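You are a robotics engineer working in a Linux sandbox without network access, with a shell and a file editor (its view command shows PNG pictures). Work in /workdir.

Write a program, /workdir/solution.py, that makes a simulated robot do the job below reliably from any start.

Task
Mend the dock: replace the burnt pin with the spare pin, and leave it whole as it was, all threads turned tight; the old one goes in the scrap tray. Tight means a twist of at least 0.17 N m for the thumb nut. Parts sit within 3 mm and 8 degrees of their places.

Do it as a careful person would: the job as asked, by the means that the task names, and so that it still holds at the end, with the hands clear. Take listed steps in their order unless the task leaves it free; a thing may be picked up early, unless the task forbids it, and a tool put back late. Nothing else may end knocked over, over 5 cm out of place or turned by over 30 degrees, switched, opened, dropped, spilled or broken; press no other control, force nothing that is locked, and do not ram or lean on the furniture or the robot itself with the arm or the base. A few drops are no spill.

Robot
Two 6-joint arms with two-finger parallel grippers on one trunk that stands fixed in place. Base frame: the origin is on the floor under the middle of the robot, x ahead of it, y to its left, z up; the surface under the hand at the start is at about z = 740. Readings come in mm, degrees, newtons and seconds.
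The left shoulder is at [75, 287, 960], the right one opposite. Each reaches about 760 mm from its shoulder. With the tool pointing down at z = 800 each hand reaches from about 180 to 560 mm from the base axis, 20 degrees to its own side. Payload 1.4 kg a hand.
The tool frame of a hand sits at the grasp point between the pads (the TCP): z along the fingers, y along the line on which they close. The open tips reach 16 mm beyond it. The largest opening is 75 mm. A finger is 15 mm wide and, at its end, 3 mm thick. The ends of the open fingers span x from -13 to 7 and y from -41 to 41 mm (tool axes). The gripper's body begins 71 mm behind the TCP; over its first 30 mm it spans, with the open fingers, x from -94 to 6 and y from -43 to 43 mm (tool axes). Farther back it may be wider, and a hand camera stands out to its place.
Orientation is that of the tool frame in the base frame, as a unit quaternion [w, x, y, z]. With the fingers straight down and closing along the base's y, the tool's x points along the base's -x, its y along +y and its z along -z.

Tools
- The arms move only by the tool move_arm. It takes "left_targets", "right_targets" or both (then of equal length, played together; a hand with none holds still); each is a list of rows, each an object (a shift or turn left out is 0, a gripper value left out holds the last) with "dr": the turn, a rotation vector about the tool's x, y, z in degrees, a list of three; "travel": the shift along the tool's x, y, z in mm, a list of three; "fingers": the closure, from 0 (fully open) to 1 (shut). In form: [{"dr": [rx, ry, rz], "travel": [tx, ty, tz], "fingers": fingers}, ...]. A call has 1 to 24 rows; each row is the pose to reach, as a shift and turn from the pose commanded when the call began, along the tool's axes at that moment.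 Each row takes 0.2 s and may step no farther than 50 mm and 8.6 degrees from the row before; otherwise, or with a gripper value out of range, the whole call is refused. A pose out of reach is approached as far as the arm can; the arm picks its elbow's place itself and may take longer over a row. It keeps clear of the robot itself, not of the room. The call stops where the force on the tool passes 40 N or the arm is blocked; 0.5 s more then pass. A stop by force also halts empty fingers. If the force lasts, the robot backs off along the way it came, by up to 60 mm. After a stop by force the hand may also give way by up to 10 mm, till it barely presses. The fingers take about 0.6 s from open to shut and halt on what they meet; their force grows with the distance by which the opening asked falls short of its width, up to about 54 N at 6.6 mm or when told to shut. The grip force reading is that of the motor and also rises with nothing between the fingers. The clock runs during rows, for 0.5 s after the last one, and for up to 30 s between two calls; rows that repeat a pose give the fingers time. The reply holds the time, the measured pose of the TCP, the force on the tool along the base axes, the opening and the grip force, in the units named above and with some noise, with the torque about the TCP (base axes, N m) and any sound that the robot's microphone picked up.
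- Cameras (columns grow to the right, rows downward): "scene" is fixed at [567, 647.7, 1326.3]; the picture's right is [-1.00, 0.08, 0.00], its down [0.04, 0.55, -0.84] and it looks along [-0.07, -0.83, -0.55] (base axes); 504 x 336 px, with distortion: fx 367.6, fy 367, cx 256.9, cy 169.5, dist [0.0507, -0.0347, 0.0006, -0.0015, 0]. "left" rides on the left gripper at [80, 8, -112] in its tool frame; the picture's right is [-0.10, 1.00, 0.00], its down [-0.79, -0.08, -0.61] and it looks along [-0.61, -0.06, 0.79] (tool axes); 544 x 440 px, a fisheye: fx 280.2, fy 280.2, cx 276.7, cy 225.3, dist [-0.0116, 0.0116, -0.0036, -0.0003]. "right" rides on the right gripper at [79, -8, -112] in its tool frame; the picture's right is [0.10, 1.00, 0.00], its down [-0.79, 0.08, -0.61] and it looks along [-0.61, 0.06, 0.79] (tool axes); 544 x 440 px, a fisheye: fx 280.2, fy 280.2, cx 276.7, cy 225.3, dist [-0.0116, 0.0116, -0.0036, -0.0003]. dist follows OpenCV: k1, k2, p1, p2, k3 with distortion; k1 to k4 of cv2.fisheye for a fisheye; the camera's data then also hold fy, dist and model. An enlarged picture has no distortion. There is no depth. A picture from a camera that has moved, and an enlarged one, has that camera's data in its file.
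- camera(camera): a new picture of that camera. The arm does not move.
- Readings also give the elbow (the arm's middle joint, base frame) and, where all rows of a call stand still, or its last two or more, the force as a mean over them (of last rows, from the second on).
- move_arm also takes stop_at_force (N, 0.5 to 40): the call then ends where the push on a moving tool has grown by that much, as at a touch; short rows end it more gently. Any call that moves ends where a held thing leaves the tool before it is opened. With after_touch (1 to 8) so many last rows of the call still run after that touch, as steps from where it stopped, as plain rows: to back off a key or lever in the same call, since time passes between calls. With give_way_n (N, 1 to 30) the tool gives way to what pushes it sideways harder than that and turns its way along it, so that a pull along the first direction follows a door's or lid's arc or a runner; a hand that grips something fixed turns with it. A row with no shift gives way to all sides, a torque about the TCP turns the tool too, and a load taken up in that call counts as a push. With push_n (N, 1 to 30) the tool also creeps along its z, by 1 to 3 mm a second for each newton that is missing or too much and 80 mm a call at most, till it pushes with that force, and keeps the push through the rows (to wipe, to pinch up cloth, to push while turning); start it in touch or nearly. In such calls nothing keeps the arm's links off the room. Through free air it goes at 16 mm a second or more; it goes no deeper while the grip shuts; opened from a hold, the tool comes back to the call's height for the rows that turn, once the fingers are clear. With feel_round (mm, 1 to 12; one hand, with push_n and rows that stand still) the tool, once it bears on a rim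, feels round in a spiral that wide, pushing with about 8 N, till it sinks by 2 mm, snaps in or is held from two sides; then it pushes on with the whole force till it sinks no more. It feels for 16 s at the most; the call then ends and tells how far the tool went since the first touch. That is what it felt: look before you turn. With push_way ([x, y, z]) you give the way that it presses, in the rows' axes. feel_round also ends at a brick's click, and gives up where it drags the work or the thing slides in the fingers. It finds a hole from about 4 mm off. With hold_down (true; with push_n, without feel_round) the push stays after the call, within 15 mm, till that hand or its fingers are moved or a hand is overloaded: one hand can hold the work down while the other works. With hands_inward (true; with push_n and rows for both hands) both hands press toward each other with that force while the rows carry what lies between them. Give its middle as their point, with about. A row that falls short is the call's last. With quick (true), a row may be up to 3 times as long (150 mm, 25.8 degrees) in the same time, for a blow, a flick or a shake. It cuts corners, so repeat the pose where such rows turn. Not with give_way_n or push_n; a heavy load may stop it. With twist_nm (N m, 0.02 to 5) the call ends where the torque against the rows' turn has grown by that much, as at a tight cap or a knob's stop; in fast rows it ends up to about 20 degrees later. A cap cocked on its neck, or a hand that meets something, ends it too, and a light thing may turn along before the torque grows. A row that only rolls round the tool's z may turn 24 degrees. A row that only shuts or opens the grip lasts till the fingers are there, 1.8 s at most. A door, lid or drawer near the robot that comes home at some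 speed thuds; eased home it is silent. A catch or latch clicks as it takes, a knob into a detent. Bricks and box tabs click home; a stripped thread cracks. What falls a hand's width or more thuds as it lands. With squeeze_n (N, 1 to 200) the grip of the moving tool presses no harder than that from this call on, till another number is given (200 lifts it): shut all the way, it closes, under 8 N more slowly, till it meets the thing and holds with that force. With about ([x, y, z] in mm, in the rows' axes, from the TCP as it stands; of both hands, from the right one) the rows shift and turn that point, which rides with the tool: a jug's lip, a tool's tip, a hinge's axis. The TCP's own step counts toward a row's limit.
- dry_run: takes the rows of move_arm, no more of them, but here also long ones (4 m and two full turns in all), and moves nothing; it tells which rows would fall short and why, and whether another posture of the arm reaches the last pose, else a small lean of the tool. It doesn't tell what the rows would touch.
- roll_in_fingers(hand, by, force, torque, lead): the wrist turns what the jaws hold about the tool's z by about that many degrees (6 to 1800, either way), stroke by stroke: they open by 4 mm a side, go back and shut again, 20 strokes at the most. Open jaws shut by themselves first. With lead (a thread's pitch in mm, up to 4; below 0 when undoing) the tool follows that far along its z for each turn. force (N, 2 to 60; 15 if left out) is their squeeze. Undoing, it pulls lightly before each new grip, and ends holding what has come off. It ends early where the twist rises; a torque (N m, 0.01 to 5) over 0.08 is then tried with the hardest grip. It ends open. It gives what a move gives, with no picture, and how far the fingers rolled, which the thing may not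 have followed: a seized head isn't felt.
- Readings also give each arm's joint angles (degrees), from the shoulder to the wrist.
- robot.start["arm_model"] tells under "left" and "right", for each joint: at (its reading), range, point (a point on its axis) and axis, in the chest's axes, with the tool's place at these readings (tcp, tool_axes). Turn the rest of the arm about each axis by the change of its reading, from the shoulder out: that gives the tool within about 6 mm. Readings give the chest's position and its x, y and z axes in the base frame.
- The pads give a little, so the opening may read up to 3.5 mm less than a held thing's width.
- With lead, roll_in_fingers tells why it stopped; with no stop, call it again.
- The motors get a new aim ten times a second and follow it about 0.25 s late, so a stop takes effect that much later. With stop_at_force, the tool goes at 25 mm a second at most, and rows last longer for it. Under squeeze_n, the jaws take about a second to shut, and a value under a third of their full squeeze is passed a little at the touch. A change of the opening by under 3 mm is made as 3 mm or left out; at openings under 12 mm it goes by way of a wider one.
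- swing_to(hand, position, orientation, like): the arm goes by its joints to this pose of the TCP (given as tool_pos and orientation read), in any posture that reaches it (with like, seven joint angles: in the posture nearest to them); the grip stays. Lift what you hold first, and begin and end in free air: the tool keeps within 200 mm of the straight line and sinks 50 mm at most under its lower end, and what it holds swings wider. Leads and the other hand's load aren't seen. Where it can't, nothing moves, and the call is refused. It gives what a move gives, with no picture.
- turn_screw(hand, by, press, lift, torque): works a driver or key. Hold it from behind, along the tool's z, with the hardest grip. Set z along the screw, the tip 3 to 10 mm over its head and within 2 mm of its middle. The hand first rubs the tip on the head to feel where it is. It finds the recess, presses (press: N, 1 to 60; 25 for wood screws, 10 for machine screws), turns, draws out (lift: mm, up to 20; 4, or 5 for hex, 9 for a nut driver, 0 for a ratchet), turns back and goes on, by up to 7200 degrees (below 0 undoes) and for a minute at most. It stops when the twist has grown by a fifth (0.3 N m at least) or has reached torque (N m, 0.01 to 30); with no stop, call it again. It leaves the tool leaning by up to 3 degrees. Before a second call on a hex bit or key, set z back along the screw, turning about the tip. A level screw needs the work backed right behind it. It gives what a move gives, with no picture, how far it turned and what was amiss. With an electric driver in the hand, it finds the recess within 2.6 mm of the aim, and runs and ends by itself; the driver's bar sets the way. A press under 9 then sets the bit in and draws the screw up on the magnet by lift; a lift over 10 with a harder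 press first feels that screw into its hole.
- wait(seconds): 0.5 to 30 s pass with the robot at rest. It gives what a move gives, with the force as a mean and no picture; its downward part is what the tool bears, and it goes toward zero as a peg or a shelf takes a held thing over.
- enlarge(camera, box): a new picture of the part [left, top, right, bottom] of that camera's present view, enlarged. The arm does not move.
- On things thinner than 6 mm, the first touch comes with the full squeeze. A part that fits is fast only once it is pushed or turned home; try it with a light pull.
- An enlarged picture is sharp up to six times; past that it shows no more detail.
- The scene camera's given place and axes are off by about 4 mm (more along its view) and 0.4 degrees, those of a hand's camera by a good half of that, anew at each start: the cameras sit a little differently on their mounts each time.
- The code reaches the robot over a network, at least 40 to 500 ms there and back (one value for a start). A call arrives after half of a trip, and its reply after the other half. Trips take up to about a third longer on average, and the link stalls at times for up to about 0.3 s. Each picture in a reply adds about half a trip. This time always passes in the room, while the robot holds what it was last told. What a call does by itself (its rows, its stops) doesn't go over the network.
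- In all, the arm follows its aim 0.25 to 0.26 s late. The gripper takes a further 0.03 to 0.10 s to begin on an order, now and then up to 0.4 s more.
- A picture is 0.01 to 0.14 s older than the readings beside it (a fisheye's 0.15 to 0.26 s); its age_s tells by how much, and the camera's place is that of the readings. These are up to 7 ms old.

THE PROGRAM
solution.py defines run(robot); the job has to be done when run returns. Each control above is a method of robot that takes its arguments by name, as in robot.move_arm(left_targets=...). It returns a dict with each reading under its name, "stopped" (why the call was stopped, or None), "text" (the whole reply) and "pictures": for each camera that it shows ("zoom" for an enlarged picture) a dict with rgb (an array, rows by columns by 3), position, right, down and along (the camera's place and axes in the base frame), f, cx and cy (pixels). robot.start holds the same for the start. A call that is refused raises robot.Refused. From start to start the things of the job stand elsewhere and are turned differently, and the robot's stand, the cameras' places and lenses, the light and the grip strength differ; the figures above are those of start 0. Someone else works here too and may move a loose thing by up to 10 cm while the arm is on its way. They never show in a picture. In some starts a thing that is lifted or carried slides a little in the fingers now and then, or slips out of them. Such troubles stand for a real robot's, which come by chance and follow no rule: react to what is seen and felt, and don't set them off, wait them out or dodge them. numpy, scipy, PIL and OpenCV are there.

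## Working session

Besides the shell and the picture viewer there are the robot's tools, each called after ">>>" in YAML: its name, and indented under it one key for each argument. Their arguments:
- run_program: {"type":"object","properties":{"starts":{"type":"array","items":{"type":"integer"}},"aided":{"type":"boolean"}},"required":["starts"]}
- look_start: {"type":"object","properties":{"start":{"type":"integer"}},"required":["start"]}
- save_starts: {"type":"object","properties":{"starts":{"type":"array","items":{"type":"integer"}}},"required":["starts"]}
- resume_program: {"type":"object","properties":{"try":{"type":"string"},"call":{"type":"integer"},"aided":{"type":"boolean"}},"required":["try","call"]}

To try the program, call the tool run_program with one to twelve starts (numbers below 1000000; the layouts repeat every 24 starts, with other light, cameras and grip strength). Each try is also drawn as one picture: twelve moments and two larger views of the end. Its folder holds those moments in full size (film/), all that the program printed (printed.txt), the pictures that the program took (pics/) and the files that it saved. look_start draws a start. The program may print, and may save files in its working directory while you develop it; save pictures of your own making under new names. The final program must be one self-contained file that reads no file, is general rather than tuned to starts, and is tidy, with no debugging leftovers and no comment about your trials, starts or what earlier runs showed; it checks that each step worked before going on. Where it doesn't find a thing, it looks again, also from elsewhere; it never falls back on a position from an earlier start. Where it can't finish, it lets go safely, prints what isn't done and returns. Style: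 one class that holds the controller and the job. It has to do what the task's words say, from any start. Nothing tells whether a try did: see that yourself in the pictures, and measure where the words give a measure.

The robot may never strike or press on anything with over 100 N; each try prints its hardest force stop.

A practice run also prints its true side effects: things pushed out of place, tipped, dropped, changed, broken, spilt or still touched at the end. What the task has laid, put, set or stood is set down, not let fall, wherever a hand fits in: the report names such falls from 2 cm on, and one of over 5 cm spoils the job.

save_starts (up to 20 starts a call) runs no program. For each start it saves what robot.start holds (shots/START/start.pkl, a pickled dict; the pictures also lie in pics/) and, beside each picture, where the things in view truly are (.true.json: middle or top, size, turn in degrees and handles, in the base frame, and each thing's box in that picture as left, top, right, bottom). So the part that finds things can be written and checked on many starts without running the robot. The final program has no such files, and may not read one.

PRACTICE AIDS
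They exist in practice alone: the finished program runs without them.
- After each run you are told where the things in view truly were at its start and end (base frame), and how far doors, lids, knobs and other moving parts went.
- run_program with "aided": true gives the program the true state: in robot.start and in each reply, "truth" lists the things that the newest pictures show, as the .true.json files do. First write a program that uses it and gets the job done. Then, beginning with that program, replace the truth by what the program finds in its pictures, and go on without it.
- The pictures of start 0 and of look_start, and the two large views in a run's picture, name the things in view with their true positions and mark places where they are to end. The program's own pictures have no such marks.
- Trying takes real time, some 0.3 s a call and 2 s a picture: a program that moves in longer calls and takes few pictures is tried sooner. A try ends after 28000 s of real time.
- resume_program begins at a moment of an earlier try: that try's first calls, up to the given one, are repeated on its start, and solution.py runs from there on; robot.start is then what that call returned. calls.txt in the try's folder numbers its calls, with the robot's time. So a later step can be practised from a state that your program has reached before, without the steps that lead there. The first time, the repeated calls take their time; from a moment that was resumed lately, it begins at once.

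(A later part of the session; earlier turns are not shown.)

```bash
cd /workdir; cat src/a_geo.py
```

```text
"""Mends the charger dock: takes it apart, swaps the burnt pin for the spare and builds it up again.

Solid models of the parts are fitted to the pictures of the hand cameras. The fixed base of the dock tells
where a hand truly is, and each part is measured before it is taken, in the fingers, and once it is down.
Lengths are in mm, angles in degrees, and poses are 4 x 4 matrices or stacks of them.
"""
from functools import lru_cache
from types import SimpleNamespace as Record

import cv2
import numpy as np
from scipy.spatial import ConvexHull
from scipy.spatial.transform import Rotation

# ---------------------------------------------------------------- poses

UP = np.array([0.0, 0.0, 1.0])
DOWN = np.diag([-1.0, 1.0, -1.0])
FAR = 1e6


def size(vectors):
    return np.linalg.norm(vectors, axis=-1)


def unit(vectors):
    return vectors / (size(vectors)[..., None] + 1e-12)


def turn(vectors):
    vectors = np.array(vectors, float)
    return Rotation.from_rotvec(vectors.reshape(-1, 3), degrees=True).as_matrix().reshape(vectors.shape + (3,))


def turn_of(matrices):
    return Rotation.from_matrix(np.array(matrices).reshape(-1, 3, 3)).as_rotvec(True).reshape(matrices.shape[:-1])


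def pose(rotation=np.eye(3), position=(0, 0, 0)):
    result = np.zeros(np.broadcast_shapes(np.shape(rotation)[:-2], np.shape(position)[:-1]) + (4, 4))
    result[..., :3, :3], result[..., :3, 3], result[..., 3, 3] = rotation, position, 1.0
    return result


def shift(x=0.0, y=0.0, z=0.0):
    return pose(position=np.stack(np.broadcast_arrays(x, y, z), -1))


def spin(yaw):
    return pose(turn(np.multiply.outer(yaw, UP)))


def twist(six):
    return pose(turn(np.asarray(six)[..., 3:]), np.asarray(six)[..., :3])


def twist_of(transform):
    return np.concatenate([transform[..., :3, 3], turn_of(transform[..., :3, :3])], -1)


def inv(transform):
    return np.linalg.inv(transform)


def apply(transform, points):
    return np.asarray(points, float) @ np.swapaxes(transform[..., :3, :3], -1, -2) + (
        transform[..., None, :3, 3] if transform.ndim > 2 else transform[:3, 3])


def offset(first, second):
    """The shift and turn, along the base axes, that lead from the second pose to the first."""
    rotation = first[..., :3, :3] @ np.swapaxes(second[..., :3, :3], -1, -2)
    return np.concatenate([first[..., :3, 3] - second[..., :3, 3], turn_of(rotation)], -1)


def displaced(transform, six):
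    return pose(turn(six[..., 3:]) @ transform[..., :3, :3], transform[..., :3, 3] + six[..., :3])


def carry_over(transform):
    """Maps a small motion in the axes of a frame to the same motion in the axes it is placed in."""
    rotation, (x, y, z) = transform[:3, :3], transform[:3, 3]
    lever = np.radians(np.array([[0, -z, y], [z, 0, -x], [-y, x, 0]]) @ rotation)
    return np.block([[rotation, lever], [np.zeros((3, 3)), rotation]])


def aim(heading, lean):
    """Rotation of the tool: fingers down, their tips leaning towards the heading."""
    return turn(np.multiply.outer(heading, UP)) @ turn(np.multiply.outer(lean, (0, -1, 0))) @ DOWN


def bearing(vectors):
    return np.degrees(np.arctan2(vectors[..., 1], vectors[..., 0]))


def wrap(angle):
    return (angle + 180.0) % 360.0 - 180.0


def angle_between(first, second):
    return np.degrees(np.arccos(np.clip((first * second).sum(-1), -1, 1)))


def ramp(value, zero, one):
    return np.clip((value - zero) / (one - zero), 0, 1)


def grid(*axes):
    return [part.ravel() for part in np.meshgrid(*axes, indexing="ij")]


# ---------------------------------------------------------------- solids; a body is a shape with a pose

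MAT, PALE, ORANGE, DARK, RED, BRASS, OTHER = range(7)


def hull(corners, colour):
    """A convex solid of one colour, given by its corners."""
    corners = np.array(corners, float)
    found = ConvexHull(corners)
    planes = found.equations[np.unique(found.equations.round(4), axis=0, return_index=True)[1]]
    corners = corners[found.vertices]
    on = np.abs(corners @ planes[:, :3].T + planes[:, 3]) < 1e-2
    lines = [(corners[i], corners[j]) for i in range(len(corners)) for j in range(i) if (on[i] & on[j]).sum() >= 2]
    return Record(round=False, colour=colour, planes=planes, lines=lines, centre=corners.mean(0),
                  radius=size(corners - corners.mean(0)).max())


def block(xs, ys, zs, colour, bevel=0.0):
    corners = []
    for cuts in bevel * (1 - np.eye(3)):
        corners += zip(*grid(*[(low + cut, high - cut) for (low, high), cut in zip((xs, ys, zs), cuts)]))
    return hull(corners, colour)


def lathe(profile, colour, y=0.0):
    """A solid of revolution about an upright axis, given by its convex (radius, height) profile."""
    profile, at = np.array(profile, float), np.array([0.0, y, 0.0])
    planes, heights = ConvexHull(profile).equations, profile[:, 1]
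    return Record(round=True, colour=colour, profile=profile, at=at, planes=planes[np.abs(planes[:, 1:]).sum(1) > 1e-6],
                  sides=[(a, b) for a, b in zip(profile, np.roll(profile, -1, 0)) if a[0] + b[0] > 0],
                  centre=at + UP * (heights.min() + heights.max()) / 2,
                  radius=np.hypot(profile[:, 0].max(), np.ptp(heights) / 2))


def rod(radius, low, high, colour, y=0.0, bevel=0.0):
    top = [(radius, high - bevel), (radius - bevel, high)] if bevel else [(radius, high)]
    return lathe([(0, low), (radius, low), *top, (0, high)], colour, y)


def shape_of(*solids):
    points = np.vstack([outline(solid, solid.centre + (FAR, 0, 0), 3.0)[0] for solid in solids])
    centre = (points.min(0) + points.max(0)) / 2
    return Record(solids=solids, points=points, centre=centre, radius=size(points - centre).max())


def outline(solid, eye, step):
    """Points on the edges of a solid and on its contour as seen from the eye, with their tangents."""
    points, tangents, lines = [np.zeros((0, 3))], [np.zeros((0, 3))], [] if solid.round else solid.lines
    if solid.round:
        x, y, z = eye - solid.at
        for (r0, z0), (r1, z1) in solid.sides:
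            cosine = (r0 + (r1 - r0) / (z1 - z0) * (z - z0)) / (np.hypot(x, y) + 1e-9) if z1 != z0 else 1.0
            for sign in (-1, 1) if abs(cosine) < 1 else ():
                angle = np.arctan2(y, x) + sign * np.arccos(cosine)
                out = np.array([np.cos(angle), np.sin(angle), 0.0])
                lines.append((solid.at + out * r0 + UP * z0, solid.at + out * r1 + UP * z1))
        for radius, height in solid.profile[solid.profile[:, 0] > 0]:
            angle = np.linspace(0, 2 * np.pi, max(8, int(2 * np.pi * radius / step)), endpoint=False)
            points.append(solid.at + UP * height + radius * np.c_[np.cos(angle), np.sin(angle), 0 * angle])
            tangents.append(np.c_[-np.sin(angle), np.cos(angle), 0 * angle])
    for start, end in lines:
        count = int(size(end - start) / step + 0.3)
        points.append(start + np.outer((np.arange(count) + 0.5) / max(count, 1), end - start))
        tangents.append(np.tile(unit(end - start), (count, 1)))
    return np.vstack(points), np.vstack(tangents)


def hit_hull(solid, eye, rays):
    slope = rays @ solid.planes[:, :3].T
    reach = -(solid.planes[:, :3] @ eye + solid.planes[:, 3]) / np.where(np.abs(slope) < 1e-12, 1e-12, slope)
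    enter, leave = np.where(slope < 0, reach, -FAR).max(1), np.where(slope >= 0, reach, FAR).min(1)
    return np.where((enter < leave) & (enter > 0), enter, FAR)


def hit_lathe(solid, eye, rays):
    eye, best = eye - solid.at, np.full(len(rays), FAR)
    across, along, away = size(rays[:, :2]) ** 2, rays[:, :2] @ eye[:2], eye[:2] @ eye[:2]
    rise = np.where(np.abs(rays[:, 2]) < 1e-9, 1e-9, rays[:, 2])
    for (r0, z0), (r1, z1) in solid.sides:
        if z0 == z1:
            reach = (z0 - eye[2]) / rise
            square = away + reach * (2 * along + reach * across)
            good = (reach > 0) & (square >= min(r0, r1) ** 2) & (square <= max(r0, r1) ** 2)
            best = np.where(good & (reach < best), reach, best)
            continue
        slope = (r1 - r0) / (z1 - z0)
        base = r0 + slope * (eye[2] - z0)
        a, b = across - (slope * rise) ** 2 + 1e-12, along - base * slope * rise
        disc = b * b - a * (away - base * base)
        for sign in (-1, 1):
            reach = (-b + sign * np.sqrt(np.maximum(disc, 0))) / a
            height = eye[2] + reach * rise
            good = (disc > 0) & (reach > 0) & (height >= min(z0, z1)) & (height <= max(z0, z1))
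            best = np.where(good & (reach < best), reach, best)
    return best


def cast(bodies, rays):
    """Distance and colour of what rays from the origin meet first."""
    depth, colour = np.full(len(rays), FAR), np.full(len(rays), MAT)
    for shape, placed in bodies:
        eye, local = inv(placed)[:3, 3], rays @ placed[:3, :3]
        for solid in shape.solids:
            centre = solid.centre - eye
            near = np.flatnonzero(centre @ centre - (local @ centre) ** 2 < solid.radius ** 2 + 1e-3)
            if len(near):
                reach = (hit_lathe if solid.round else hit_hull)(solid, eye, local[near])
                closer = reach < depth[near]
                depth[near[closer]], colour[near[closer]] = reach[closer], solid.colour
    return depth, colour


def distance(shape, points, limit):
    """A lower bound of the distance from each point to a shape, up to the limit."""
    result = np.full(points.shape[:-1], float(limit))
    close = size(points - shape.centre) < shape.radius + limit
    points, best = points[close], result[close]
    for solid in shape.solids:
        near = np.flatnonzero(size(points - solid.centre) < solid.radius + limit)
        local = np.c_[size((points[near] - solid.at)[:, :2]), points[near, 2]] if solid.round else points[near]
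        best[near] = np.minimum(best[near], (local @ solid.planes[:, :-1].T + solid.planes[:, -1]).max(1))
    result[close] = best
    return result


def room(shape, poses, bodies, limit):
    """For each pose of a shape, how far it keeps from the bodies, up to the limit."""
    result = np.full(len(poses), float(limit))
    for other, placed in bodies:
        relative = inv(placed) @ poses
        near = size(apply(relative, [shape.centre])[:, 0] - other.centre) < shape.radius + other.radius + limit
        for mover, fixed, poses_in in ((shape, other, relative[near]), (other, shape, inv(relative[near]))):
            result[near] = np.minimum(result[near], distance(fixed, apply(poses_in, mover.points), limit).min(1))
    return result


# ---------------------------------------------------------------- pictures

def picture_of(data, whole=None):
    """A picture with its lens, and for each pixel how well it fits each colour; whole is what it enlarges."""
    rgb = np.asarray(data["rgb"]).astype(np.float32)
    axes = Rotation.from_matrix(np.array([data["right"], data["down"], data["along"]], float).T).as_matrix()
    smooth = cv2.GaussianBlur(rgb, (0, 0), 0.7)
    logs = np.log(smooth + 8)
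    warm, yellow, bright = logs[..., 0] - logs[..., 1], logs[..., 1] - logs[..., 2], smooth.mean(2)
    mat = (warm < -0.17) & (yellow > 0.05) & (bright > 45)
    if whole:
        tint = whole.tint
    elif mat.sum() > 2000:
        tint = np.median(warm[mat]) + 0.30, np.median(yellow[mat]) - 0.14, np.median(bright[mat])
    else:
        tint = 0.0, 0.04, 100.0
    warm, yellow, bright = warm - tint[0], yellow - tint[1], bright / tint[2]
    green = ramp(warm, -0.12, -0.2)
    grey = (1 - green) * ramp(warm, 0.3, 0.18)
    colours = np.stack([
        green * ramp(bright, 0.2, 0.35),
        grey * ramp(bright, 0.55, 0.8),
        ramp(warm, 0.18, 0.32) * ramp(yellow, 0.25, 0.42) * ramp(bright, 0.25, 0.4),
        np.maximum(grey * ramp(bright, 0.85, 0.6), ramp(bright, 0.33, 0.25) * ramp(warm, 0.45, 0.3)),
        ramp(warm, 0.35, 0.6) * ramp(yellow, 0.42, 0.28),
        ramp(yellow, 0.2, 0.4) * ramp(warm, 0.7, 0.5)]).astype(np.float32)
    return Record(rgb=rgb, colours=colours, tint=tint, axes=axes, turned=whole.axes.T @ axes if whole else np.eye(3),
                  fisheye=data["dist"] if data.get("model") == "fisheye" else None, corner=np.array(rgb.shape[1::-1]),
                  focal=np.array([data["f"], data.get("fy", data["f"])]), centre=np.array([data["cx"], data["cy"]]))


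def project(picture, points):
    """Pixels of points given in the frame of the camera."""
    x, y, z = np.moveaxis(points @ picture.turned, -1, 0)
    scale = 1 / np.maximum(z, 1e-3)
    if picture.fisheye is not None:
        out = np.hypot(x, y) + 1e-9
        angle = np.minimum(np.arctan2(out, z), 1.5)
        scale = angle * np.polyval([*picture.fisheye[::-1], 1], angle ** 2) / out
    return np.stack([x * scale, y * scale], -1) * picture.focal + picture.centre


def rays_of(picture, pixels):
    """Directions of pixels of a whole, fisheye picture."""
    flat = (pixels - picture.centre) / picture.focal
    angle = size(flat)
    for _ in range(4):
        angle = size(flat) / np.polyval([*picture.fisheye[::-1], 1], angle ** 2)
    return np.c_[unit(flat) * np.sin(angle)[:, None], np.cos(angle)]


def inside(picture, pixels, margin):
    good = ((pixels >= margin) & (pixels <= picture.corner - 1 - margin)).all(-1)
    return good if picture.fisheye is None else good & (size(pixels - picture.centre) < 1.07 * picture.focal[0] - margin)


def likeness(picture, colour, pixels, beside=None):
    """How well pixels fit a colour. Next to another colour, whatever differs from that may pass for the mat."""
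    column, row = np.moveaxis(np.clip(np.rint(pixels), 0, picture.corner - 1).astype(int), -1, 0)
    value = picture.colours[colour, row, column]
    if beside is None:
        return value
    return np.maximum(value, (colour == MAT) * 0.7 * (1 - picture.colours[beside, row, column]))


# ---------------------------------------------------------------- fitting shapes to pictures

def edges_of(picture, shape, placed, others):
    """The borders between two colours that a body should show in a picture, as points of its shape."""
    eye, focal = inv(placed)[:3, 3], picture.focal[0]
    found = [outline(solid, eye, min(5 * size(solid.centre - eye) / focal, solid.radius / 4))
             for solid in shape.solids if solid.colour != OTHER]
    points, tangents = (np.vstack(part) for part in zip(*found))
    keep = inside(picture, project(picture, apply(placed, points)), 6)
    points, tangents, seen = points[keep], tangents[keep], apply(placed, points[keep])
    across = unit(np.cross(seen, tangents @ placed[:3, :3].T)) * size(seen)[:, None] / focal
    rays = unit(np.concatenate([seen + across * pixels for pixels in (-3.0, -0.05, 0.05, 3.0)]))
    depth, colour = (part.reshape(4, -1) for part in cast([(shape, placed), *others], rays))
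    keep = ((np.abs(depth[1:3].min(0) - size(seen)) < 1.0 + 0.002 * size(seen)) & (colour[1] != colour[2])
            & (colour[0] == colour[1]) & (colour[2] == colour[3]) & (colour != OTHER).all(0))
    return Record(picture=picture, points=points[keep], across=across[keep] @ placed[:3, :3],
                  before=colour[1, keep], after=colour[2, keep])


def edge_score(edges, poses, gap):
    """For each pose, the share of the edges that have their two colours on their two sides."""
    total = 1.0
    for side, colour, beside in ((-gap, edges.before, edges.after), (gap, edges.after, edges.before)):
        pixels = project(edges.picture, apply(poses, edges.points + side * edges.across))
        total = total * likeness(edges.picture, colour, pixels, beside)
    return total.sum(1) / (len(edges.points) + 3)


def edge_offsets(edges, placed, reach):
    """How far across each edge the picture shows it (pixels), how sure that is, and how it moves with the pose."""
    picture = edges.picture
    at = project(picture, apply(placed, edges.points))
    normal = unit(project(picture, apply(placed, edges.points + edges.across)) - at)
    slopes = ((project(picture, apply(placed @ twist(0.01 * np.eye(6)), edges.points)) - at) * normal).sum(2).T * 100
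    steps = np.arange(-reach - 4, reach + 4.1, 0.5)
    line, along = at[:, None] + normal[:, None] * steps[:, None], normal[:, None, ::-1] * (1, -1)
    before = likeness(picture, edges.before[:, None], line, edges.after[:, None])
    after = likeness(picture, edges.after[:, None], line, edges.before[:, None])
    rgb = sum(cv2.remap(picture.rgb, (line + along * k).astype(np.float32), None, cv2.INTER_LINEAR,
                        borderMode=cv2.BORDER_REPLICATE) for k in (-1.2, 0, 1.2)) / 3
    match = (before[:, 2:-14] + before[:, 4:-12]) * (after[:, 12:-4] + after[:, 14:-2]) / 4
    change = unit(rgb[:, 12:-4] - rgb[:, 4:-12])
    steep = ((rgb[:, 9:-7] - rgb[:, 7:-9]) * change).sum(2)
    merit = match * np.sqrt(np.maximum(steep, 0)) * np.exp(-0.5 * (steps[8:-8] / (reach + 1)) ** 2)
    rows, best = np.arange(len(at)), merit.argmax(1)
    rise = np.diff((rgb[rows[:, None], best[:, None] + np.arange(3, 13)] * change[rows, best, None]).sum(2), axis=1)
    rise = np.maximum(rise - 0.3 * rise.max(1, keepdims=True), 0) + 1e-6
    found = steps[best + 8] + (rise * (np.arange(9) - 4.5)).sum(1) / rise.sum(1) * 0.5
    sure = ramp(match[rows, best], 0.15, 0.6) * ramp(steep[rows, best], 1.5, 6.0)
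    return found, sure * inside(picture, at + normal * found[:, None], 4), slopes


def spread(*deviations):
    return np.diag(np.square(np.array(deviations, float)))


def align(picture, bodies, covariance, others, tries=400):
    """Moves bodies as one to where their edges best meet the picture; gives the score and the first one's pose."""
    first, random = bodies[0][1], np.random.default_rng(0)
    parts = [(edges_of(picture, *body, [*bodies[:i], *bodies[i + 1:], *others]), inv(first) @ body[1])
             for i, body in enumerate(bodies)]
    weights = np.array([len(edges.points) + 1e-6 for edges, _ in parts])
    for scale, gap in ((1.3, 6), (0.5, 4), (0.2, 3), (0.08, 2)):
        moves = random.multivariate_normal(np.zeros(6), covariance * scale ** 2, tries)
        moves[0] = 0
        poses = first @ twist(moves)
        scores = weights @ [edge_score(edges, poses @ local, gap) for edges, local in parts] / weights.sum()
        first = poses[scores.argmax()]
    return scores.max(), first


def fit(pictures, shape, guess, covariance, others, start=None, riders=(), reaches=(9, 5, 3, 2)):
    """Refines the pose of a shape in the camera's frame; riders are bodies that sit on it with a little play."""
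    shapes = [shape] + [rider for rider, _ in riders]
    guesses = [guess] + [local for _, local in riders]
    poses = [guess if start is None else start] + guesses[1:]
    prior = np.diag(np.tile([0.7, 0.7, 0.15, 0.15, 0.15, 0.5], len(shapes)) ** -2.0)
    prior[:6, :6] = inv(covariance)
    for reach in reaches:
        bodies = list(zip(shapes, [poses[0]] + [poses[0] @ local for local in poses[1:]]))
        parts = [(np.zeros(0), np.zeros(0), np.zeros((0, len(prior))))]
        for i, body in enumerate(bodies):
            for picture in pictures:
                edges = edges_of(picture, *body, [*bodies[:i], *bodies[i + 1:], *others])
                if len(edges.points):
                    found, sure, own = edge_offsets(edges, body[1], reach)
                    slopes = np.zeros((len(own), len(prior)))
                    slopes[:, :6] = own @ carry_over(inv(body[1]) @ poses[0])
                    slopes[:, 6 * i:6 * i + 6] = own
                    parts.append((found, sure, slopes))
        found, sure, slopes = (np.concatenate(part) for part in zip(*parts))
        away, step = twist_of(inv(np.array(guesses)) @ poses).ravel(), np.zeros(len(prior))
        for width in np.geomspace(reach + 1.0, max(0.7, reach / 5), 6):
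            weighted = slopes.T * sure / (1 + ((found - slopes @ step) / width) ** 2) ** 2
            information = prior + weighted @ slopes
            step = np.linalg.solve(information, weighted @ found - prior @ away)
        poses = list(poses @ twist(step.reshape(-1, 6)))
    count = int(((np.abs(found - slopes @ step) < 1.3) & (sure > 0.3)).sum())
    return Record(pose=poses[0], riders=poses[1:], count=count, expected=len(found), share=count / (len(found) + 3),
                  covariance=inv(information)[:6, :6])
```

```bash
cd /workdir; cat src/b_arm.py
```

```text
# ---------------------------------------------------------------- the arms

JOINTS = [0, 1, 3, 4, 5, 6]
ELBOW = 2
MOUNTS = {"right": (79.6, -7.5, -111.1, -30.57, -27.74, 81.07), "left": (79.2, 8.1, -111.1, -28.46, -31.4, 91.73)}
REMAINDER = spread(0.9, 0.9, 0.9, 0.3, 0.3, 0.3)
PAD = np.array([-1.0, 0.0, 10.0])


@lru_cache(None)
def gripper(width, colour=OTHER, margin=0.0):
    solids = [block((-94, 9), (-45 - width / 2, 45 + width / 2), (-230, -55), OTHER),
              block((68, 104), (-22, 22), (-140, -103), OTHER)]
    for side in (-1, 1):
        sections = [[(x, side * (width / 2 + y), z) for x, y in (
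            (front + margin, -margin), (back - margin, -margin), (front + margin, thick + margin), (back, 3 + margin))]
            for z, front, back, thick in ((16 + margin, 6, -6.4, 2.95), (-11.7, 6.15, -27.1, 7.7), (-55, 7, -69, 25))]
        solids += [hull(sections[0] + sections[1], colour), hull(sections[1] + sections[2], colour)]
    return shape_of(*solids)


def arm_of(name, model, chest):
    """An arm's joints, with a Kalman filter for the difference between its readings and its true pose.

    The state holds six joint offsets, a shift of the whole arm, and a remainder in the tool's axes that is
    valid only near the place of the last look."""
    covariance = spread(5, 1, 1, 4, 4, 4, 45, 45, 15, *[0] * 6)
    covariance[9:, 9:] = REMAINDER
    tool = chest @ pose(Rotation.from_matrix(np.array(model["tool_axes"]).T).as_matrix(), model["tcp"])
    return Record(name=name, home=np.array(model["at"])[JOINTS], range=np.array(model["range"])[JOINTS], tool=tool,
                  points=apply(chest, np.array(model["point"])[JOINTS]),
                  axes=unit(np.array(model["axis"])[JOINTS] @ chest[:3, :3].T),
                  state=np.zeros(15), covariance=covariance, anchor=tool, mount=twist(MOUNTS[name]),
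                  lead=np.zeros(6), calibrated=False)


def links(arm, joints):
    """The tool's pose as it is read at these joint angles, and how it moves with each joint (base axes)."""
    total, points, axes = pose(position=0 * joints[..., :3]), [], []
    rotations = np.moveaxis(turn(arm.axes * (joints - arm.home)[..., None]), -3, 0)
    for point, axis, rotation in zip(arm.points, arm.axes, rotations):
        points.append(total[..., :3, :3] @ point + total[..., :3, 3])
        axes.append(total[..., :3, :3] @ axis)
        total = total @ pose(rotation, point - rotation @ point)
    tool, points, axes = total @ arm.tool, np.stack(points, -2), np.stack(axes, -2)
    moves = np.concatenate([np.radians(np.cross(axes, tool[..., None, :3, 3] - points)), axes], -1)
    return tool, np.swapaxes(moves, -1, -2)


def solve(arm, goals, seeds, limits):
    """Joint angles for poses of the tool as it is read, and how far they miss them."""
    stack, weight = goals.shape[:-2], np.array([1, 1, 1, 3, 3, 3.0])
    joints = np.broadcast_to(seeds, stack + (6,)).reshape(-1, 6).copy()
    goals, misses, busy = goals.reshape(-1, 4, 4), np.zeros(len(joints)), np.arange(len(joints))
    for _ in range(30):
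        if not len(busy):
            break
        tools, moves = links(arm, joints[busy])
        miss, moves = offset(goals[busy], tools) * weight, moves * weight[:, None]
        across = np.swapaxes(moves, 1, 2)
        step = np.linalg.solve(across @ moves + 0.02 * np.eye(6), across @ miss[..., None])[..., 0]
        ahead = np.clip(joints[busy] + step / np.maximum(1, np.abs(step).max(1, keepdims=True) / 20), *limits.T)
        moving = np.abs(ahead - joints[busy]).max(1) > 0.004
        joints[busy], misses[busy] = ahead, size(miss)
        busy = busy[moving]
    return joints.reshape(stack + (6,)), misses.reshape(stack)


def nearness(arm, tools):
    away = offset(tools, arm.anchor)
    return np.exp(-(size(away[..., :3]) + 2 * size(away[..., 3:])) / 100)[..., None]


def rough_pose(arm, joints):
    return shift(*arm.state[6:9]) @ links(arm, joints + arm.state[:6])[0]


def true_pose(arm, joints):
    tools = rough_pose(arm, joints)
    return tools @ twist(arm.state[9:] * nearness(arm, tools))


def joints_for(arm, goals, seeds, margin=1.0):
    """The joint readings at which the tool truly has these poses, and how far they miss them."""
    rough = shift(*-arm.state[6:9]) @ goals @ inv(twist(arm.state[9:] * nearness(arm, goals)))
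    limits = arm.range + arm.state[:6, None] + margin * np.outer([1, 1, 4, 1, 1, 1], [1, -1])
    joints, misses = solve(arm, rough, seeds + arm.state[:6], limits)
    return joints - arm.state[:6], misses


def state_slopes(arm, joints):
    """How the tool moves, in its own axes, with each part of the filter's state."""
    tool, moves = links(arm, joints + arm.state[:6])
    return np.c_[np.kron(np.eye(2), tool[:3, :3].T) @ np.c_[moves, np.eye(6, 3)], np.eye(6)]


def predict(arm, joints, noise):
    """Carries the filter to these readings; gives the covariance of the tool's pose in its own axes."""
    tool = rough_pose(arm, joints)
    keep = np.r_[np.ones(9), np.repeat(nearness(arm, tool), 6)]
    arm.state, arm.covariance, arm.anchor = arm.state * keep, arm.covariance * np.outer(keep, keep), tool
    arm.covariance[9:, 9:] += REMAINDER * (1 + noise - keep[-1] ** 2)
    slopes = state_slopes(arm, joints)
    return slopes @ arm.covariance @ slopes.T


def correct(arm, joints, tool, covariance):
    """Takes over a pose of the tool that was fitted with what predict gave as its prior."""
    slopes = state_slopes(arm, joints)
    gain = arm.covariance @ slopes.T @ inv(slopes @ arm.covariance @ slopes.T)
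    arm.covariance = arm.covariance - gain @ slopes @ arm.covariance + gain @ covariance @ gain.T
    for _ in range(4):
        arm.state = arm.state + gain @ twist_of(inv(true_pose(arm, joints)) @ tool)
        arm.anchor = rough_pose(arm, joints)


def radial(arm, points):
    """The heading from an arm's shoulder to points."""
    return bearing(points - arm.points[0] - arm.state[6:9])


def pad_at(points, heading, lean):
    """Tool poses with the middle of the pads over these points and the lowest fingertip level with them."""
    rotation = aim(heading, lean)
    drop = -(rotation @ (np.array([(6, 0, 16), (-6.4, 0, 16)]) - PAD).T)[..., 2, :].min(-1)
    return pose(rotation, points - rotation @ PAD + np.multiply.outer(drop, UP))
```

```bash
cd /workdir; cat dev/xc.py; cat dev/build.sh; cat dev/e9.py; cat dev/ld.py; cat dev/dv.py; cat mont.py
```

```text
import pickle,time
np.set_printoptions(precision=2,suppress=True,linewidth=200)
def moved(solids,T):
    out=[]
    for s in solids:
        if isinstance(s,Hull): out.append(Hull(apply(T,[p for l in s.lines for p in l]),s.colour))
        else: out.append(Lathe(s.profile+(0,T[2,3]),s.colour,apply(T,s.at)[:2]))
    return out
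class X:
    def __init__(s,robot,D,h='right'):
        s.robot=robot; s.r=robot.start; s.h=h; s.D=D; s.shots=[]
        am=pickle.loads(AM)
        s.chain=Chain(am[h],shift(0,0,960)); s.arm=Arm(s.chain); s.t0=time.time()
        s.mount=twist([79.7,-6.7,-111.3,-30.4,-27.75,81.0])
        s.on=[(BRIDGE,shift(z=54)),(RING,shift(z=64)),(NUT,shift(0,72,70)),(NUT,shift(0,-72,70))]
        s.extra=[]
    def note(s,r):
        if 'clock' in r: s.r=r
        if r.get('truth'): s.truth=r['truth']
        return r
    def read(s):
        w,x,y,z=s.r[s.h+'_orientation']; return pose(Rotation.from_quat([x,y,z,w]).as_matrix(),s.r[s.h+'_tool_pos'])
    def q(s): return s.chain.solve(s.read(),np.array(s.r[s.h+'_joint angles'])[Chain.JOINTS])[0]
    def tool(s): return s.arm.place(s.q())
    def show(s,tag=''):
        r=s.r;h=s.h;T=inv(s.D)@s.tool()
        print(tag,'t',r['clock'],int(time.time()-s.t0),T[:3,3],turn_of(T[:3,:3]@DOWN).round(1),'F',r[h+'_wrist_force'],r[h+'_ft_torque'],'w',r[h+'_width'],r[h+'_finger_force'],r['stopped'] or '',[ (k,v) for k,v in r.items() if not k.startswith(('left','right','chest')) and k not in('clock','text','stopped','truth','pictures','arm_model')] or '')
    def run_poses(s,Ts,hold=0,fingers=None,**k):
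        q=s.q(); R=inv(s.read()); rows=[]
        for T in Ts:
            if np.isscalar(T):
                rows.append({**(rows[-1] if rows else {}),'fingers':float(np.clip(1-T/75,0,1))}); continue
            q,m=s.arm.solve(T,q)
            if m>1: print('  short',round(m,1))
            d=twist_of(R@s.chain.place(q)); rows.append({'travel':d[:3].tolist(),'dr':d[3:].tolist()})
        rows+=[dict(rows[-1]) for _ in range(hold)]
        if fingers is not None:
            for r in rows: r['fingers']=fingers
        return s.note(s.robot.move_arm(**{s.h+'_targets':rows},**k))
    def go(s,G,step=25,hold=0,**k):
        T=s.tool(); d=twist_of(inv(T)@G)
        n=int(np.clip(np.ceil(max(np.linalg.norm(d[:3])/step,np.linalg.norm(d[3:])/6)),1,24-hold))
        return s.run_poses([between(T,G,(i+1)/n) for i in range(n)],hold,**k)
    def settle(s,G,tol=.6,n=6):
        for i in range(n):
            e=s.tool()[:3,3]-G[:3,3]
            if np.linalg.norm(e*[1,1,.5])<tol and np.linalg.norm(twist_of(inv(G)@s.tool())[3:])<.6: break
            s.go(G)
        return i
    def grip(s,width,n=1,**k):
        return s.note(s.robot.move_arm(**{s.h+'_targets':[{'fingers':float(np.clip(1-width/75,0,1))}]*n},**k))
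    def snap(s,tag='',zooms=(),cam=None):
        cam=cam or s.h
        r=s.note(s.robot.camera(camera=cam)); d=dict(r['pictures'][cam]); info=dict(read={k:v for k,v in s.r.items() if k not in('pictures','text')},tag=tag,cam=cam,truth=r.get('truth'),C=s.tool()@s.mount,D=s.D)
        s.shots.append({**d,**info}); P=[Picture(d)]; C=s.tool()@s.mount if cam==s.h else P[0].given
        for X,rad in zooms:
            Xc=apply(inv(C),X); u=P[0].project(Xc); k=P[0].focal[0]*rad/np.linalg.norm(Xc)
            b=[int(max(0,u[0]-k)),int(max(0,u[1]-k)),int(min(P[0].width,u[0]+k)),int(min(P[0].height,u[1]+k))]
            d=dict(s.robot.enlarge(camera=cam,box=b)['pictures']['zoom']); s.shots.append({**d,**info,'box':b}); P.append(Picture(d,P[0]))
        return P
    def look(s,tag='',zooms=(),others=()):
        P=s.snap(tag,zooms); q=s.q(); cov=s.arm.expect(q); T=s.arm.place(q); G=inv(T@s.mount)@s.D
        A=carry_over(inv(s.D)@T); cov=A@cov@A.T
        solids=BASE+s.extra+[x for so,t in s.on for x in moved(so,t)]; oth=[(gripper(s.r[s.h+'_width'],margin=1),inv(s.mount))]+list(others)
        e=Edges(P[0],solids,G,oth); rng=np.random.default_rng(0); S=G
        for k in (1.5,.6,.25):
            H=[S]+[S@twist(v) for v in rng.multivariate_normal(np.zeros(6),cov*k*k,600)]; S=H[e.score(H,4).argmax()]
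        info=np.linalg.inv(cov)
        f=Fit(P[:1],solids,G,info,oth,start=S)
        if len(P)>1: f=Fit(P,solids,G,info,oth,start=f.pose,reaches=(6,3,2))
        Tn=s.D@inv(f.pose)@inv(s.mount); B=np.linalg.inv(A); s.arm.correct(q,Tn,B@np.linalg.inv(f.information)@B.T)
        print(' look',tag,'%.2f'%f.share,f.count,'moved',Tn[:3,3]-T[:3,3],turn_of(Tn[:3,:3]@T[:3,:3].T),'state',s.arm.state[:9].round(1))
        s.P=P; s.cam=f.pose; s.oth=oth
        for sh in s.shots[-len(P):]: sh['fit']=f.pose
        return P
    def where(s,name):
        return [(t.get('centre'),t['yaw'],t.get('tilt')) for t in s.truth if t['name']==name]
    def save(s): pickle.dump(s.shots,open('shots.pkl','wb'))

def at(p,hd,lean,g=(-1,0,11)):
    return pose(aim(hd,lean),p)@shift(*-np.array(g,float))
#!/bin/bash
# usage: build.sh experiment.py
cd /workdir/dev
python3 - <<'PY' > /tmp/am.py
import pickle
print('AM=',repr(pickle.dumps(pickle.load(open('/workdir/shots/0/start.pkl','rb'))['arm_model'])))
PY
cat geo.py parts.py /tmp/am.py xc.py "$@" > ../solution.py; python3 -c "import ast;ast.parse(open('/workdir/solution.py').read())"
def run(robot):
    x=X(robot,shift(500,-150,740))
    try: job(x,robot)
    finally: x.save()
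def job(x,robot):
    x.arm.state[:9]=[-0.1,-0.5,0,-3.4,0,4.2,-16.1,-2.9,-1.5]; x.arm.spread[:9,:9]*=.2; x.on=[]
    x.note(robot.wait(seconds=.5))
    l=X(robot,x.D,'left'); l.r=x.r; l.mount=twist([79.2,8.1,-111.1,-28.46,-31.4,91.73]); l.shots=x.shots; l.on=[]
    l.go(pose(aim(-10,20),(400,250,960)),step=15); l.note(robot.wait(seconds=1.5))
    l.snap('self',[((380,250,1040),170)],cam='scene')
    l.go(pose(aim(-20,25),(500,160,860)),step=15); l.note(robot.wait(seconds=1.5)); l.snap('tray',[((560,150,755),95)])
    l.go(pose(aim(-70,25),(510,210,860)),step=15); l.note(robot.wait(seconds=1.5)); l.snap('tray2',[((560,150,755),95)])
    l.snap('self2',[((490,230,940),170)],cam='scene')
    l.go(pose(aim(30,10),(300,400,990)),step=25); x.r=l.r
    x.go(pose(aim(10,5),(335,-251,830)),step=12); x.note(robot.wait(seconds=1.5)); x.snap('bridge',[((301,-251,745),105),((301,-262,745),30),((301,-323,745),25)])
    x.go(pose(aim(20,5),(390,-73,830)),step=12); x.note(robot.wait(seconds=1.5)); x.snap('ring',[((369,-73,745),100),((369,-1,745),20),((401,-131,755),25)])
    x.go(pose(aim(0,25),(390,-263,820)),step=12); x.note(robot.wait(seconds=1.5)); x.snap('spare',[((400,-263,762),32),((540,-350,750),55)])
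from dims import *
exec(open('/workdir/dev/parts.py').read())
src=open('/workdir/dev/xc.py').read(); exec(src[src.index('def moved'):src.index('class X')])
AMD=pickle.load(open('/workdir/shots/0/start.pkl','rb'))['arm_model']
CH={h:Chain(AMD[h],shift(0,0,960)) for h in AMD}
def qread(p,h='right'):
    return CH[h].solve(tool(p,h),np.array(p.data['read'][h+'_joint angles'])[Chain.JOINTS])[0]
from geo import *
import pickle
np.set_printoptions(precision=2,suppress=True,linewidth=170)
def looks(path):
    out=[]
    for s in pickle.load(open(path,'rb')):
        if 'box' in s: out[-1].append(Picture(s,out[-1][0]))
        else: out.append([Picture(s)])
        out[-1][-1].data=s
    return out
def tool(p,h=None):
    r=p.data['read']; h=h or p.data['cam']; w,x,y,z=r[h+'_orientation']
    return pose(Rotation.from_quat([x,y,z,w]).as_matrix(),r[h+'_tool_pos'])
def draw(p,bodies,k=2,wire=True,gain=1.0,im=None):
    if im is None:
        im=cv2.resize(np.clip(255*(p.rgb[...,::-1]/255)**gain,0,255).astype(np.uint8),None,fx=k,fy=k,interpolation=cv2.INTER_CUBIC)
    for solids,T in bodies:
        eye=inv(T)[:3,3]
        for s in solids:
            P,_=s.outline(eye,3*np.linalg.norm(s.centre-eye)/p.focal[0]); X=apply(T,P)
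            d,_=cast(bodies,unit(X)); v=d>np.linalg.norm(X,axis=1)-1
            for u in p.project(X[v]):
                if p.inside(u): cv2.circle(im,tuple(np.rint((u+.5)*k-.5).astype(int)),0,(255,255,0),-1)
    return im
def drawfit(p,f,k=2,im=None,gain=1.0):
    if im is None: im=cv2.resize(np.clip(255*(p.rgb[...,::-1]/255)**gain,0,255).astype(np.uint8),None,fx=k,fy=k,interpolation=cv2.INTER_CUBIC)
    for e in f.edges:
        if e.picture is not p: continue
        at,n=e.pixels(f.pose); o,s=e.measure(f.pose,3)
        for a,nn,oo,ss in zip(at,n,o,s):
            A=tuple(np.rint((a+.5)*k-.5).astype(int)); B=tuple(np.rint((a+nn*oo*5+.5)*k-.5).astype(int))
            if ss>.3: cv2.line(im,A,B,(255,255,0),1)
            cv2.circle(im,A,1,(0,255,0) if ss>.3 and abs(oo)<1.2 else (255,0,255),-1)
    return im
import sys; sys.path.insert(0,'/workdir')
from mont import mont
import sys, cv2, numpy as np
def mont(files, out, cols=3, size=None, label=True):
    ims=[cv2.imread(f) if isinstance(f,str) else f for f in files]
    h=max(i.shape[0] for i in ims); w=max(i.shape[1] for i in ims)
    rows=(len(ims)+cols-1)//cols
    M=np.zeros((rows*h,cols*w,3),np.uint8)
    for k,i in enumerate(ims):
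        i=i.copy()
        if label and isinstance(files[k],str):
            cv2.putText(i,'/'.join(files[k].split('/')[-3::2])[-34:],(3,14),0,0.45,(0,255,255),1)
        M[k//cols*h:k//cols*h+i.shape[0],k%cols*w:k%cols*w+i.shape[1]]=i
    if size: M=cv2.resize(M,None,fx=size,fy=size,interpolation=cv2.INTER_AREA if size<1 else cv2.INTER_CUBIC)
    cv2.imwrite(out,M)
if __name__=='__main__':
    mont(sys.argv[4:],sys.argv[1],int(sys.argv[2]),float(sys.argv[3]))
```

```bash
cd /workdir; cat dev/parts.py; cat dev/e6.py; cat dev/e7.py | head -120; ls runs/009_start0 runs/012_start0; cat shots/3/pics/*scene.true.json | head -c 3000
```

```text
# ---------------------------------------------------------------- the things, each in a frame at its foot

TABLE = 740.0
STUD_Y = 72.0
BRIDGE_Z, RING_Z, NUT_Z, PIN_Z = 54.0, 64.0, 70.0, 22.0

BASE = [block((-55, 55), (-100, 100), (0, 21.85), PALE, 1.25)]
BRIDGE = [block((-24, 24), (-86, 86), (0, 10), ORANGE)]
RING = [Lathe([(45.9, 0), (53.95, 0), (53.95, 16.9), (51.9, 19), (48.9, 19), (45.9, 15)], DARK)] + [
    block((-12, 12), span, (0, 6), DARK, 0.5) for span in ((-84, -50), (50, 84))]
NUT = [Lathe([(0, 14), (12.47, 14), (12.47, 25), (0, 25)], DARK), Lathe([(0, 0), (7, 0), (7, 14), (0, 14)], BRASS)]


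def gripper(width, colour=OTHER, margin=0.0):
    solids = [block((-94, 9), (-75, 75), (-100, -54), OTHER)]
    for side in (-1, 1):
        sections = [[(x, side * (width / 2 + y), z) for x, y in (
            (front + margin, -margin), (back - margin, -margin), (front + margin, thick + margin), (back, 3 + margin))]
            for z, front, back, thick in ((16 + margin, 6, -6.4, 2.95), (-11.7, 6.15, -27.1, 7.7), (-55, 7, -69, 25))]
        solids += [Hull(sections[0] + sections[1], colour), Hull(sections[1] + sections[2], colour)]
    return solids


class Chain:
    """An arm's joints, from the model that the robot gives of itself."""
    JOINTS = [0, 1, 3, 4, 5, 6]

    def __init__(self, model, chest):
        self.home, self.range = (np.array(model[key], float)[self.JOINTS] for key in ("at", "range"))
        self.points = apply(chest, np.array(model["point"])[self.JOINTS])
        self.axes = unit(np.array(model["axis"])[self.JOINTS] @ chest[:3, :3].T)
        self.tool = chest @ pose(Rotation.from_matrix(np.array(model["tool_axes"]).T).as_matrix(), model["tcp"])

    def links(self, joints):
        """The tool's pose, and each joint's point and axis."""
        total, points, axes = np.eye(4), [], []
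        for point, axis, rotation in zip(self.points, self.axes, turn(self.axes * (joints - self.home)[:, None])):
            points.append(apply(total, point))
            axes.append(total[:3, :3] @ axis)
            total = total @ pose(rotation, point - rotation @ point)
        return total @ self.tool, np.array(points), np.array(axes)

    def place(self, joints):
        return self.links(joints)[0]

    def solve(self, goal, joints, limits=None):
        """Joint angles for a pose of the tool, and how far they miss it."""
        weight = np.array([1, 1, 1, 3, 3, 3.0])
        for _ in range(40):
            tool, points, axes = self.links(joints)
            miss = np.r_[goal[:3, 3] - tool[:3, 3], turn_of(goal[:3, :3] @ tool[:3, :3].T)] * weight
            if np.linalg.norm(miss) < 0.01:
                break
            slopes = np.c_[np.radians(np.cross(axes, tool[:3, 3] - points)), axes].T * weight[:, None]
            step = np.linalg.solve(slopes.T @ slopes + 0.01 * np.eye(6), slopes.T @ miss)
            ahead = joints + step * min(1.0, 20.0 / np.abs(step).max())
            ahead = np.clip(ahead, *(self.range if limits is None else limits).T)
            if np.abs(ahead - joints).max() < 1e-3:
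                break
            joints = ahead
        return joints, float(np.linalg.norm(miss))


class Arm:
    """Where a hand truly is: its readings, corrected by a Kalman filter that the hand's camera feeds.

    The state holds six joint offsets, a shift of the whole arm, and a remainder in the tool's axes
    that holds only near the place of the last look."""
    REMAINDER = np.diag([0.9, 0.9, 0.9, 0.3, 0.3, 0.3]) ** 2

    def __init__(self, chain):
        self.chain = chain
        self.state = np.zeros(15)
        self.spread = np.diag([1.0, 1, 1, 4, 4, 4, 15, 15, 15] + [0] * 6) ** 2
        self.spread[9:, 9:] = self.REMAINDER
        self.anchor = chain.tool
        self.absorb(self.slopes(chain.home)[:3], np.zeros(3), np.eye(3) * 6.0 ** 2)

    def nearness(self, tool):
        step = twist_of(inv(self.anchor) @ tool)
        return np.exp(-(np.linalg.norm(step[:3]) + 2 * np.linalg.norm(step[3:])) / 100)

    def place(self, joints):
        tool = shift(*self.state[6:9]) @ self.chain.place(joints + self.state[:6])
        return tool @ twist(self.state[9:] * self.nearness(tool))

    def solve(self, goal, joints, margin=0.0):
        """The joint readings at which the tool truly has this pose, and how far they miss it."""
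        plain = shift(*-self.state[6:9]) @ goal @ inv(twist(self.state[9:] * self.nearness(goal)))
        limits = self.chain.range + self.state[:6, None] + margin * np.outer([1, 1, 4, 1, 1, 1], [1, -1])
        joints, miss = self.chain.solve(plain, joints + self.state[:6], limits)
        return joints - self.state[:6], miss

    def slopes(self, joints):
        """How the tool moves, in its own axes, with each part of the state."""
        tool, points, axes = self.chain.links(joints + self.state[:6])
        result = np.zeros((6, 15))
        result[:3, :6] = tool[:3, :3].T @ np.radians(np.cross(axes, tool[:3, 3] - points)).T
        result[3:, :6] = tool[:3, :3].T @ axes.T
        result[:3, 6:9], result[:, 9:] = tool[:3, :3].T, np.eye(6)
        return result

    def expect(self, joints):
        """Carries the filter to these readings; gives the covariance of the tool's pose in its own axes."""
        tool = shift(*self.state[6:9]) @ self.chain.place(joints + self.state[:6])
        keep = np.r_[np.ones(9), np.full(6, self.nearness(tool))]
        self.state, self.spread, self.anchor = self.state * keep, self.spread * np.outer(keep, keep), tool
        self.spread[9:, 9:] += self.REMAINDER * (1.25 - keep[-1] ** 2)
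        slopes = self.slopes(joints)
        return slopes @ self.spread @ slopes.T

    def absorb(self, slopes, surprise, noise):
        gain = self.spread @ slopes.T @ np.linalg.inv(slopes @ self.spread @ slopes.T + noise)
        self.state = self.state + gain @ surprise
        self.spread = self.spread - gain @ slopes @ self.spread

    def correct(self, joints, tool, covariance):
        """Takes over a pose of the tool that was fitted with what expect gave as its prior."""
        slopes = self.slopes(joints)
        gain = self.spread @ slopes.T @ np.linalg.inv(slopes @ self.spread @ slopes.T)
        self.spread = self.spread - gain @ slopes @ self.spread + gain @ covariance @ gain.T
        for _ in range(3):
            self.state = self.state + gain @ twist_of(inv(self.place(joints)) @ tool)
            self.anchor = shift(*self.state[6:9]) @ self.chain.place(joints + self.state[:6])


def carry_over(transform):
    """Maps a small motion in the axes of a frame to the same motion in the axes it is placed in."""
    rotation, (x, y, z) = transform[:3, :3], transform[:3, 3]
    lever = np.radians(np.array([[0, -z, y], [z, 0, -x], [-y, x, 0]]) @ rotation)
    return np.block([[rotation, lever], [np.zeros((3, 3)), rotation]])


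def between(start, end, share):
    rotation = turn(turn_of(end[:3, :3] @ start[:3, :3].T) * share) @ start[:3, :3]
    return pose(rotation, start[:3, 3] + (end[:3, 3] - start[:3, 3]) * share)
def run(robot):
    x=X(robot,shift(500,-150,740))
    try: job(x,robot)
    finally: x.save()
def nut_off(x,y,park,H0,H1,LEAN=11):
    D=x.D; N=apply(D,[0,y,89.5])
    x.go(at(N+UP*25,(H0+H1)/2,LEAN),fingers=0.5); x.look('b'); x.go(at(N+UP*1,(H0+H1)/2,LEAN),step=8)
    x.on=x.on[:-1]; z=0
    G=at(N+UP*1.,H0,LEAN); x.go(G,step=6); x.settle(G,1); x.look('s'); x.settle(G,1); x.show('at')
    for i in range(12):
        dz=(H1-H0)/360*(z<6); T0=x.tool(); off=T0[:3,3]-at(N+UP*(z+1),H0,LEAN)[:3,3]
        fw=[at(N+off+UP*(z+1+dz*j/9),H0+(H1-H0)*j/9,LEAN) for j in range(1,10)]
        bk=[at(N+off*[.5,.5,1-.3*j/9]*[2-j/9,2-j/9,1]+UP*(z+1+dz),H1+(H0-H1)*j/9,LEAN) for j in range(1,10)]
        x.run_poses([22.5]+fw+[fw[-1],36]+bk+[bk[-1]],quick=True); z+=dz; x.show('stroke %.1f'%z)
        if i%3==1: x.look('t'); print(x.where('thumb nut'))
    G=at(N+UP*(6+0.),(H0+H1)/2,LEAN); x.go(G); x.settle(G,1); x.grip(0,squeeze_n=30); x.show('grip')
    x.go(shift(z=30)@x.tool(),step=5); x.show('lift'); x.look('off',[(N+UP*10,35)]); print(x.where('thumb nut'))
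    x.go(at(np.array([*park,N[2]+36]),10,LEAN)); x.look('carry',[(x.tool()[:3,3]-UP*15,25)])
    x.go(at(np.array([*park,740+19.5+10]),10,LEAN)); x.go(at(np.array([*park,740+19.5-3]),10,LEAN),step=3,hold=1); x.show('down')
    x.grip(40,squeeze_n=200); x.go(shift(z=30)@x.tool(),step=10); x.look('parked',[([*park,750],30)]); print(x.where('thumb nut'))
    x.go(shift(z=90)@x.tool())
def job(x,robot):
    D=x.D
    x.arm.state[:9]=[.4,-.4,-.1,-3.4,0,4.7,-15.4,-6.6,-1.2]; x.arm.spread[:9,:9]*=.2; x.on=x.on[:-1]
    x.go(pose(aim(10,10),apply(D,[-30,-40,140])),hold=1); x.look('a')
    nut_off(x,72,(400,-130),-68,122)
    x.go(at(apply(D,[-30,0,130]),10,11)); x.look('nonuts',[(apply(D,[0,-72,75]),25)])
    # ring
    hd=40; p=apply(D,[-50*np.sin(np.radians(hd)),50*np.cos(np.radians(hd)),74])
    x.go(at(p+UP*30,hd,11),fingers=1-22/75); x.look('ring0'); x.go(at(p,hd,11),step=6); x.settle(at(p,hd,11),1); x.look('ring1'); x.settle(at(p,hd,11),1); x.show('at')
    x.grip(0,n=2); x.show('grip'); x.on=x.on[:1]
    for k in range(4):
        x.go(shift(z=10)@x.tool(),step=3); x.show('lift')
    x.look('ringup',[(apply(D,[0,0,100]),95)]); print(x.where('dock ring'))
    pk=p+[-170,100,0]; x.go(at(pk+UP*40,hd,11)); x.go(at(pk-UP*54,hd,11)); x.go(at(pk-UP*67,hd,11),step=3,hold=1); x.show('down')
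    x.grip(22); x.go(shift(z=40)@x.tool(),step=10); x.look('ringparked'); print(x.where('dock ring')); x.go(shift(z=90)@x.tool())
    # bridge
    p=apply(D,[0,-10,61]); hd=90
    x.go(at(p+UP*50,hd,5),fingers=1-66/75); x.look('br0'); x.go(at(p,hd,5),step=8); x.settle(at(p,hd,5),1); x.look('br1'); x.settle(at(p,hd,5),1); x.show('at')
    x.grip(0,n=2); x.show('grip'); x.on=[]
    for k in range(5):
        x.go(shift(z=10)@x.tool(),step=3); x.show('lift')
    x.look('bridgeup'); print(x.where('insulating bridge'))
    pk=np.array([300,-260,p[2]]); x.go(at(pk+UP*50,hd,5)); x.go(at(pk-UP*44,hd,5)); x.go(at(pk-UP*57,hd,5),step=3,hold=1); x.show('down')
    x.grip(66); x.go(shift(z=40)@x.tool(),step=10); x.look('bridgeparked'); print(x.where('insulating bridge')); x.go(shift(z=90)@x.tool(),fingers=0)
    for (dx,dy,dz,hd,ln) in [(-20,0,130,10,10),(-20,-72,110,0,30),(-10,-10,110,70,15)]:
        x.go(pose(aim(hd,ln),apply(D,[dx,dy,dz])),hold=2); x.look('bare',[(apply(D,[0,-72,58]),42),(apply(D,[0,-11,45]),32)])
def at(p,hd,lean,g=(-1,0,11)):
    return pose(aim(hd,lean),p)@shift(*-np.array(g,float))
def run(robot):
    x=X(robot,shift(500,-150,740))
    try: job(x,robot)
    finally: x.save()
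def burst(x,robot,tag,n=4):
    print(x.r['text'][:900]); x.show(tag)
    for i in range(n):
        r=robot.camera(camera='right'); d=dict(r['pictures']['right'])
        x.shots.append({**d,'read':{k:v for k,v in x.r.items() if k not in('pictures','text')},'tag':tag,'cam':'right','D':x.D,'clock':r.get('clock')})
    x.note(robot.wait(seconds=1.0)); x.show(tag+' waited'); x.snap(tag+' late')
def job(x,robot):
    x.arm.state[:9]=[-0.1,-0.5,0,-3.4,0,4.2,-16.1,-2.9,-1.5]; x.arm.spread[:9,:9]*=.2; x.on=[]
    x.note(robot.wait(seconds=.5)); print(x.r['text'])
    A=pose(aim(27,11),(497,-80,872)); B=pose(aim(10,11),(400,-130,873))
    x.go(A,hold=3); x.go(B); burst(x,robot,'fast')
    x.go(A); burst(x,robot,'fastback')
    T=x.tool(); u=np.arange(1,13)/12; x.run_poses([between(T,B,s) for s in u*u*(3-2*u)]); burst(x,robot,'smooth',2)
    T=x.tool(); x.run_poses([between(T,A,s) for s in u*u*(3-2*u)]); burst(x,robot,'smoothback',2)
    x.go(pose(aim(40,11),(335,-35,850))); print(x.r['text']); x.go(pose(aim(40,11),(335,-35,800))); print(x.r['text'])
runs/009_start0:
calls.txt
film
film.png
pics
printed.txt
shots.pkl
solution.py

runs/012_start0:
calls.txt
film
film.png
pics
printed.txt
shots.pkl
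solution.py
{"time_s": 0.0, "things": [{"name": "spare pin", "centre": [627.0, -136.0, 762.0], "size": [14.0, 14.0, 44.0], "yaw": 33.0, "tilt": 0, "foot_top_z": [740.0, 784.0], "box": [199, 170, 206, 185]}, {"name": "insulating bridge", "centre": [500.0, -150.0, 799.0], "size": [172.0, 48.0, 10.0], "yaw": -90.0, "tilt": 0, "foot_top_z": [794.0, 804.0], "box": [232, 147, 269, 198]}, {"name": "dock ring", "centre": [500.0, -150.0, 814.0], "size": [168.0, 108.0, 19.0], "yaw": -90.0, "tilt": 0, "foot_top_z": [804.0, 823.0], "box": [229, 147, 274, 194]}, {"name": "thumb nut", "centre": [500.0, -78.0, 823.0], "size": [25.0, 25.0, 25.0], "yaw": -90.0, "tilt": 0, "foot_top_z": [810.0, 835.0], "box": [238, 176, 250, 190]}, {"name": "thumb nut", "centre": [500.0, -222.0, 823.0], "size": [25.0, 25.0, 25.0], "yaw": -90.0, "tilt": 0, "foot_top_z": [810.0, 835.0], "box": [254, 139, 263, 151]}, {"name": "dock scrap", "top": [560.0, 150.0, 744.0], "size": [104.0, 84.0], "yaw": -90.0}, {"name": "scrap tray", "centre": [560.0, 150.0, 757.0], "size": [110.0, 90.0, 35.0], "yaw": -90.0, "tilt": 0, "foot_top_z": [740.0, 775.0], "box": [152, 249, 215, 312]}, {"name": "spares board", "centre": [540.0, -350.0, 750.0], "size": [60.0, 70.0, 20.0], "yaw": -90.0, "tilt": 0, "foot_top_z": [740.0, 760.0], "box": [241, 130, 269, 147]}]}
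```

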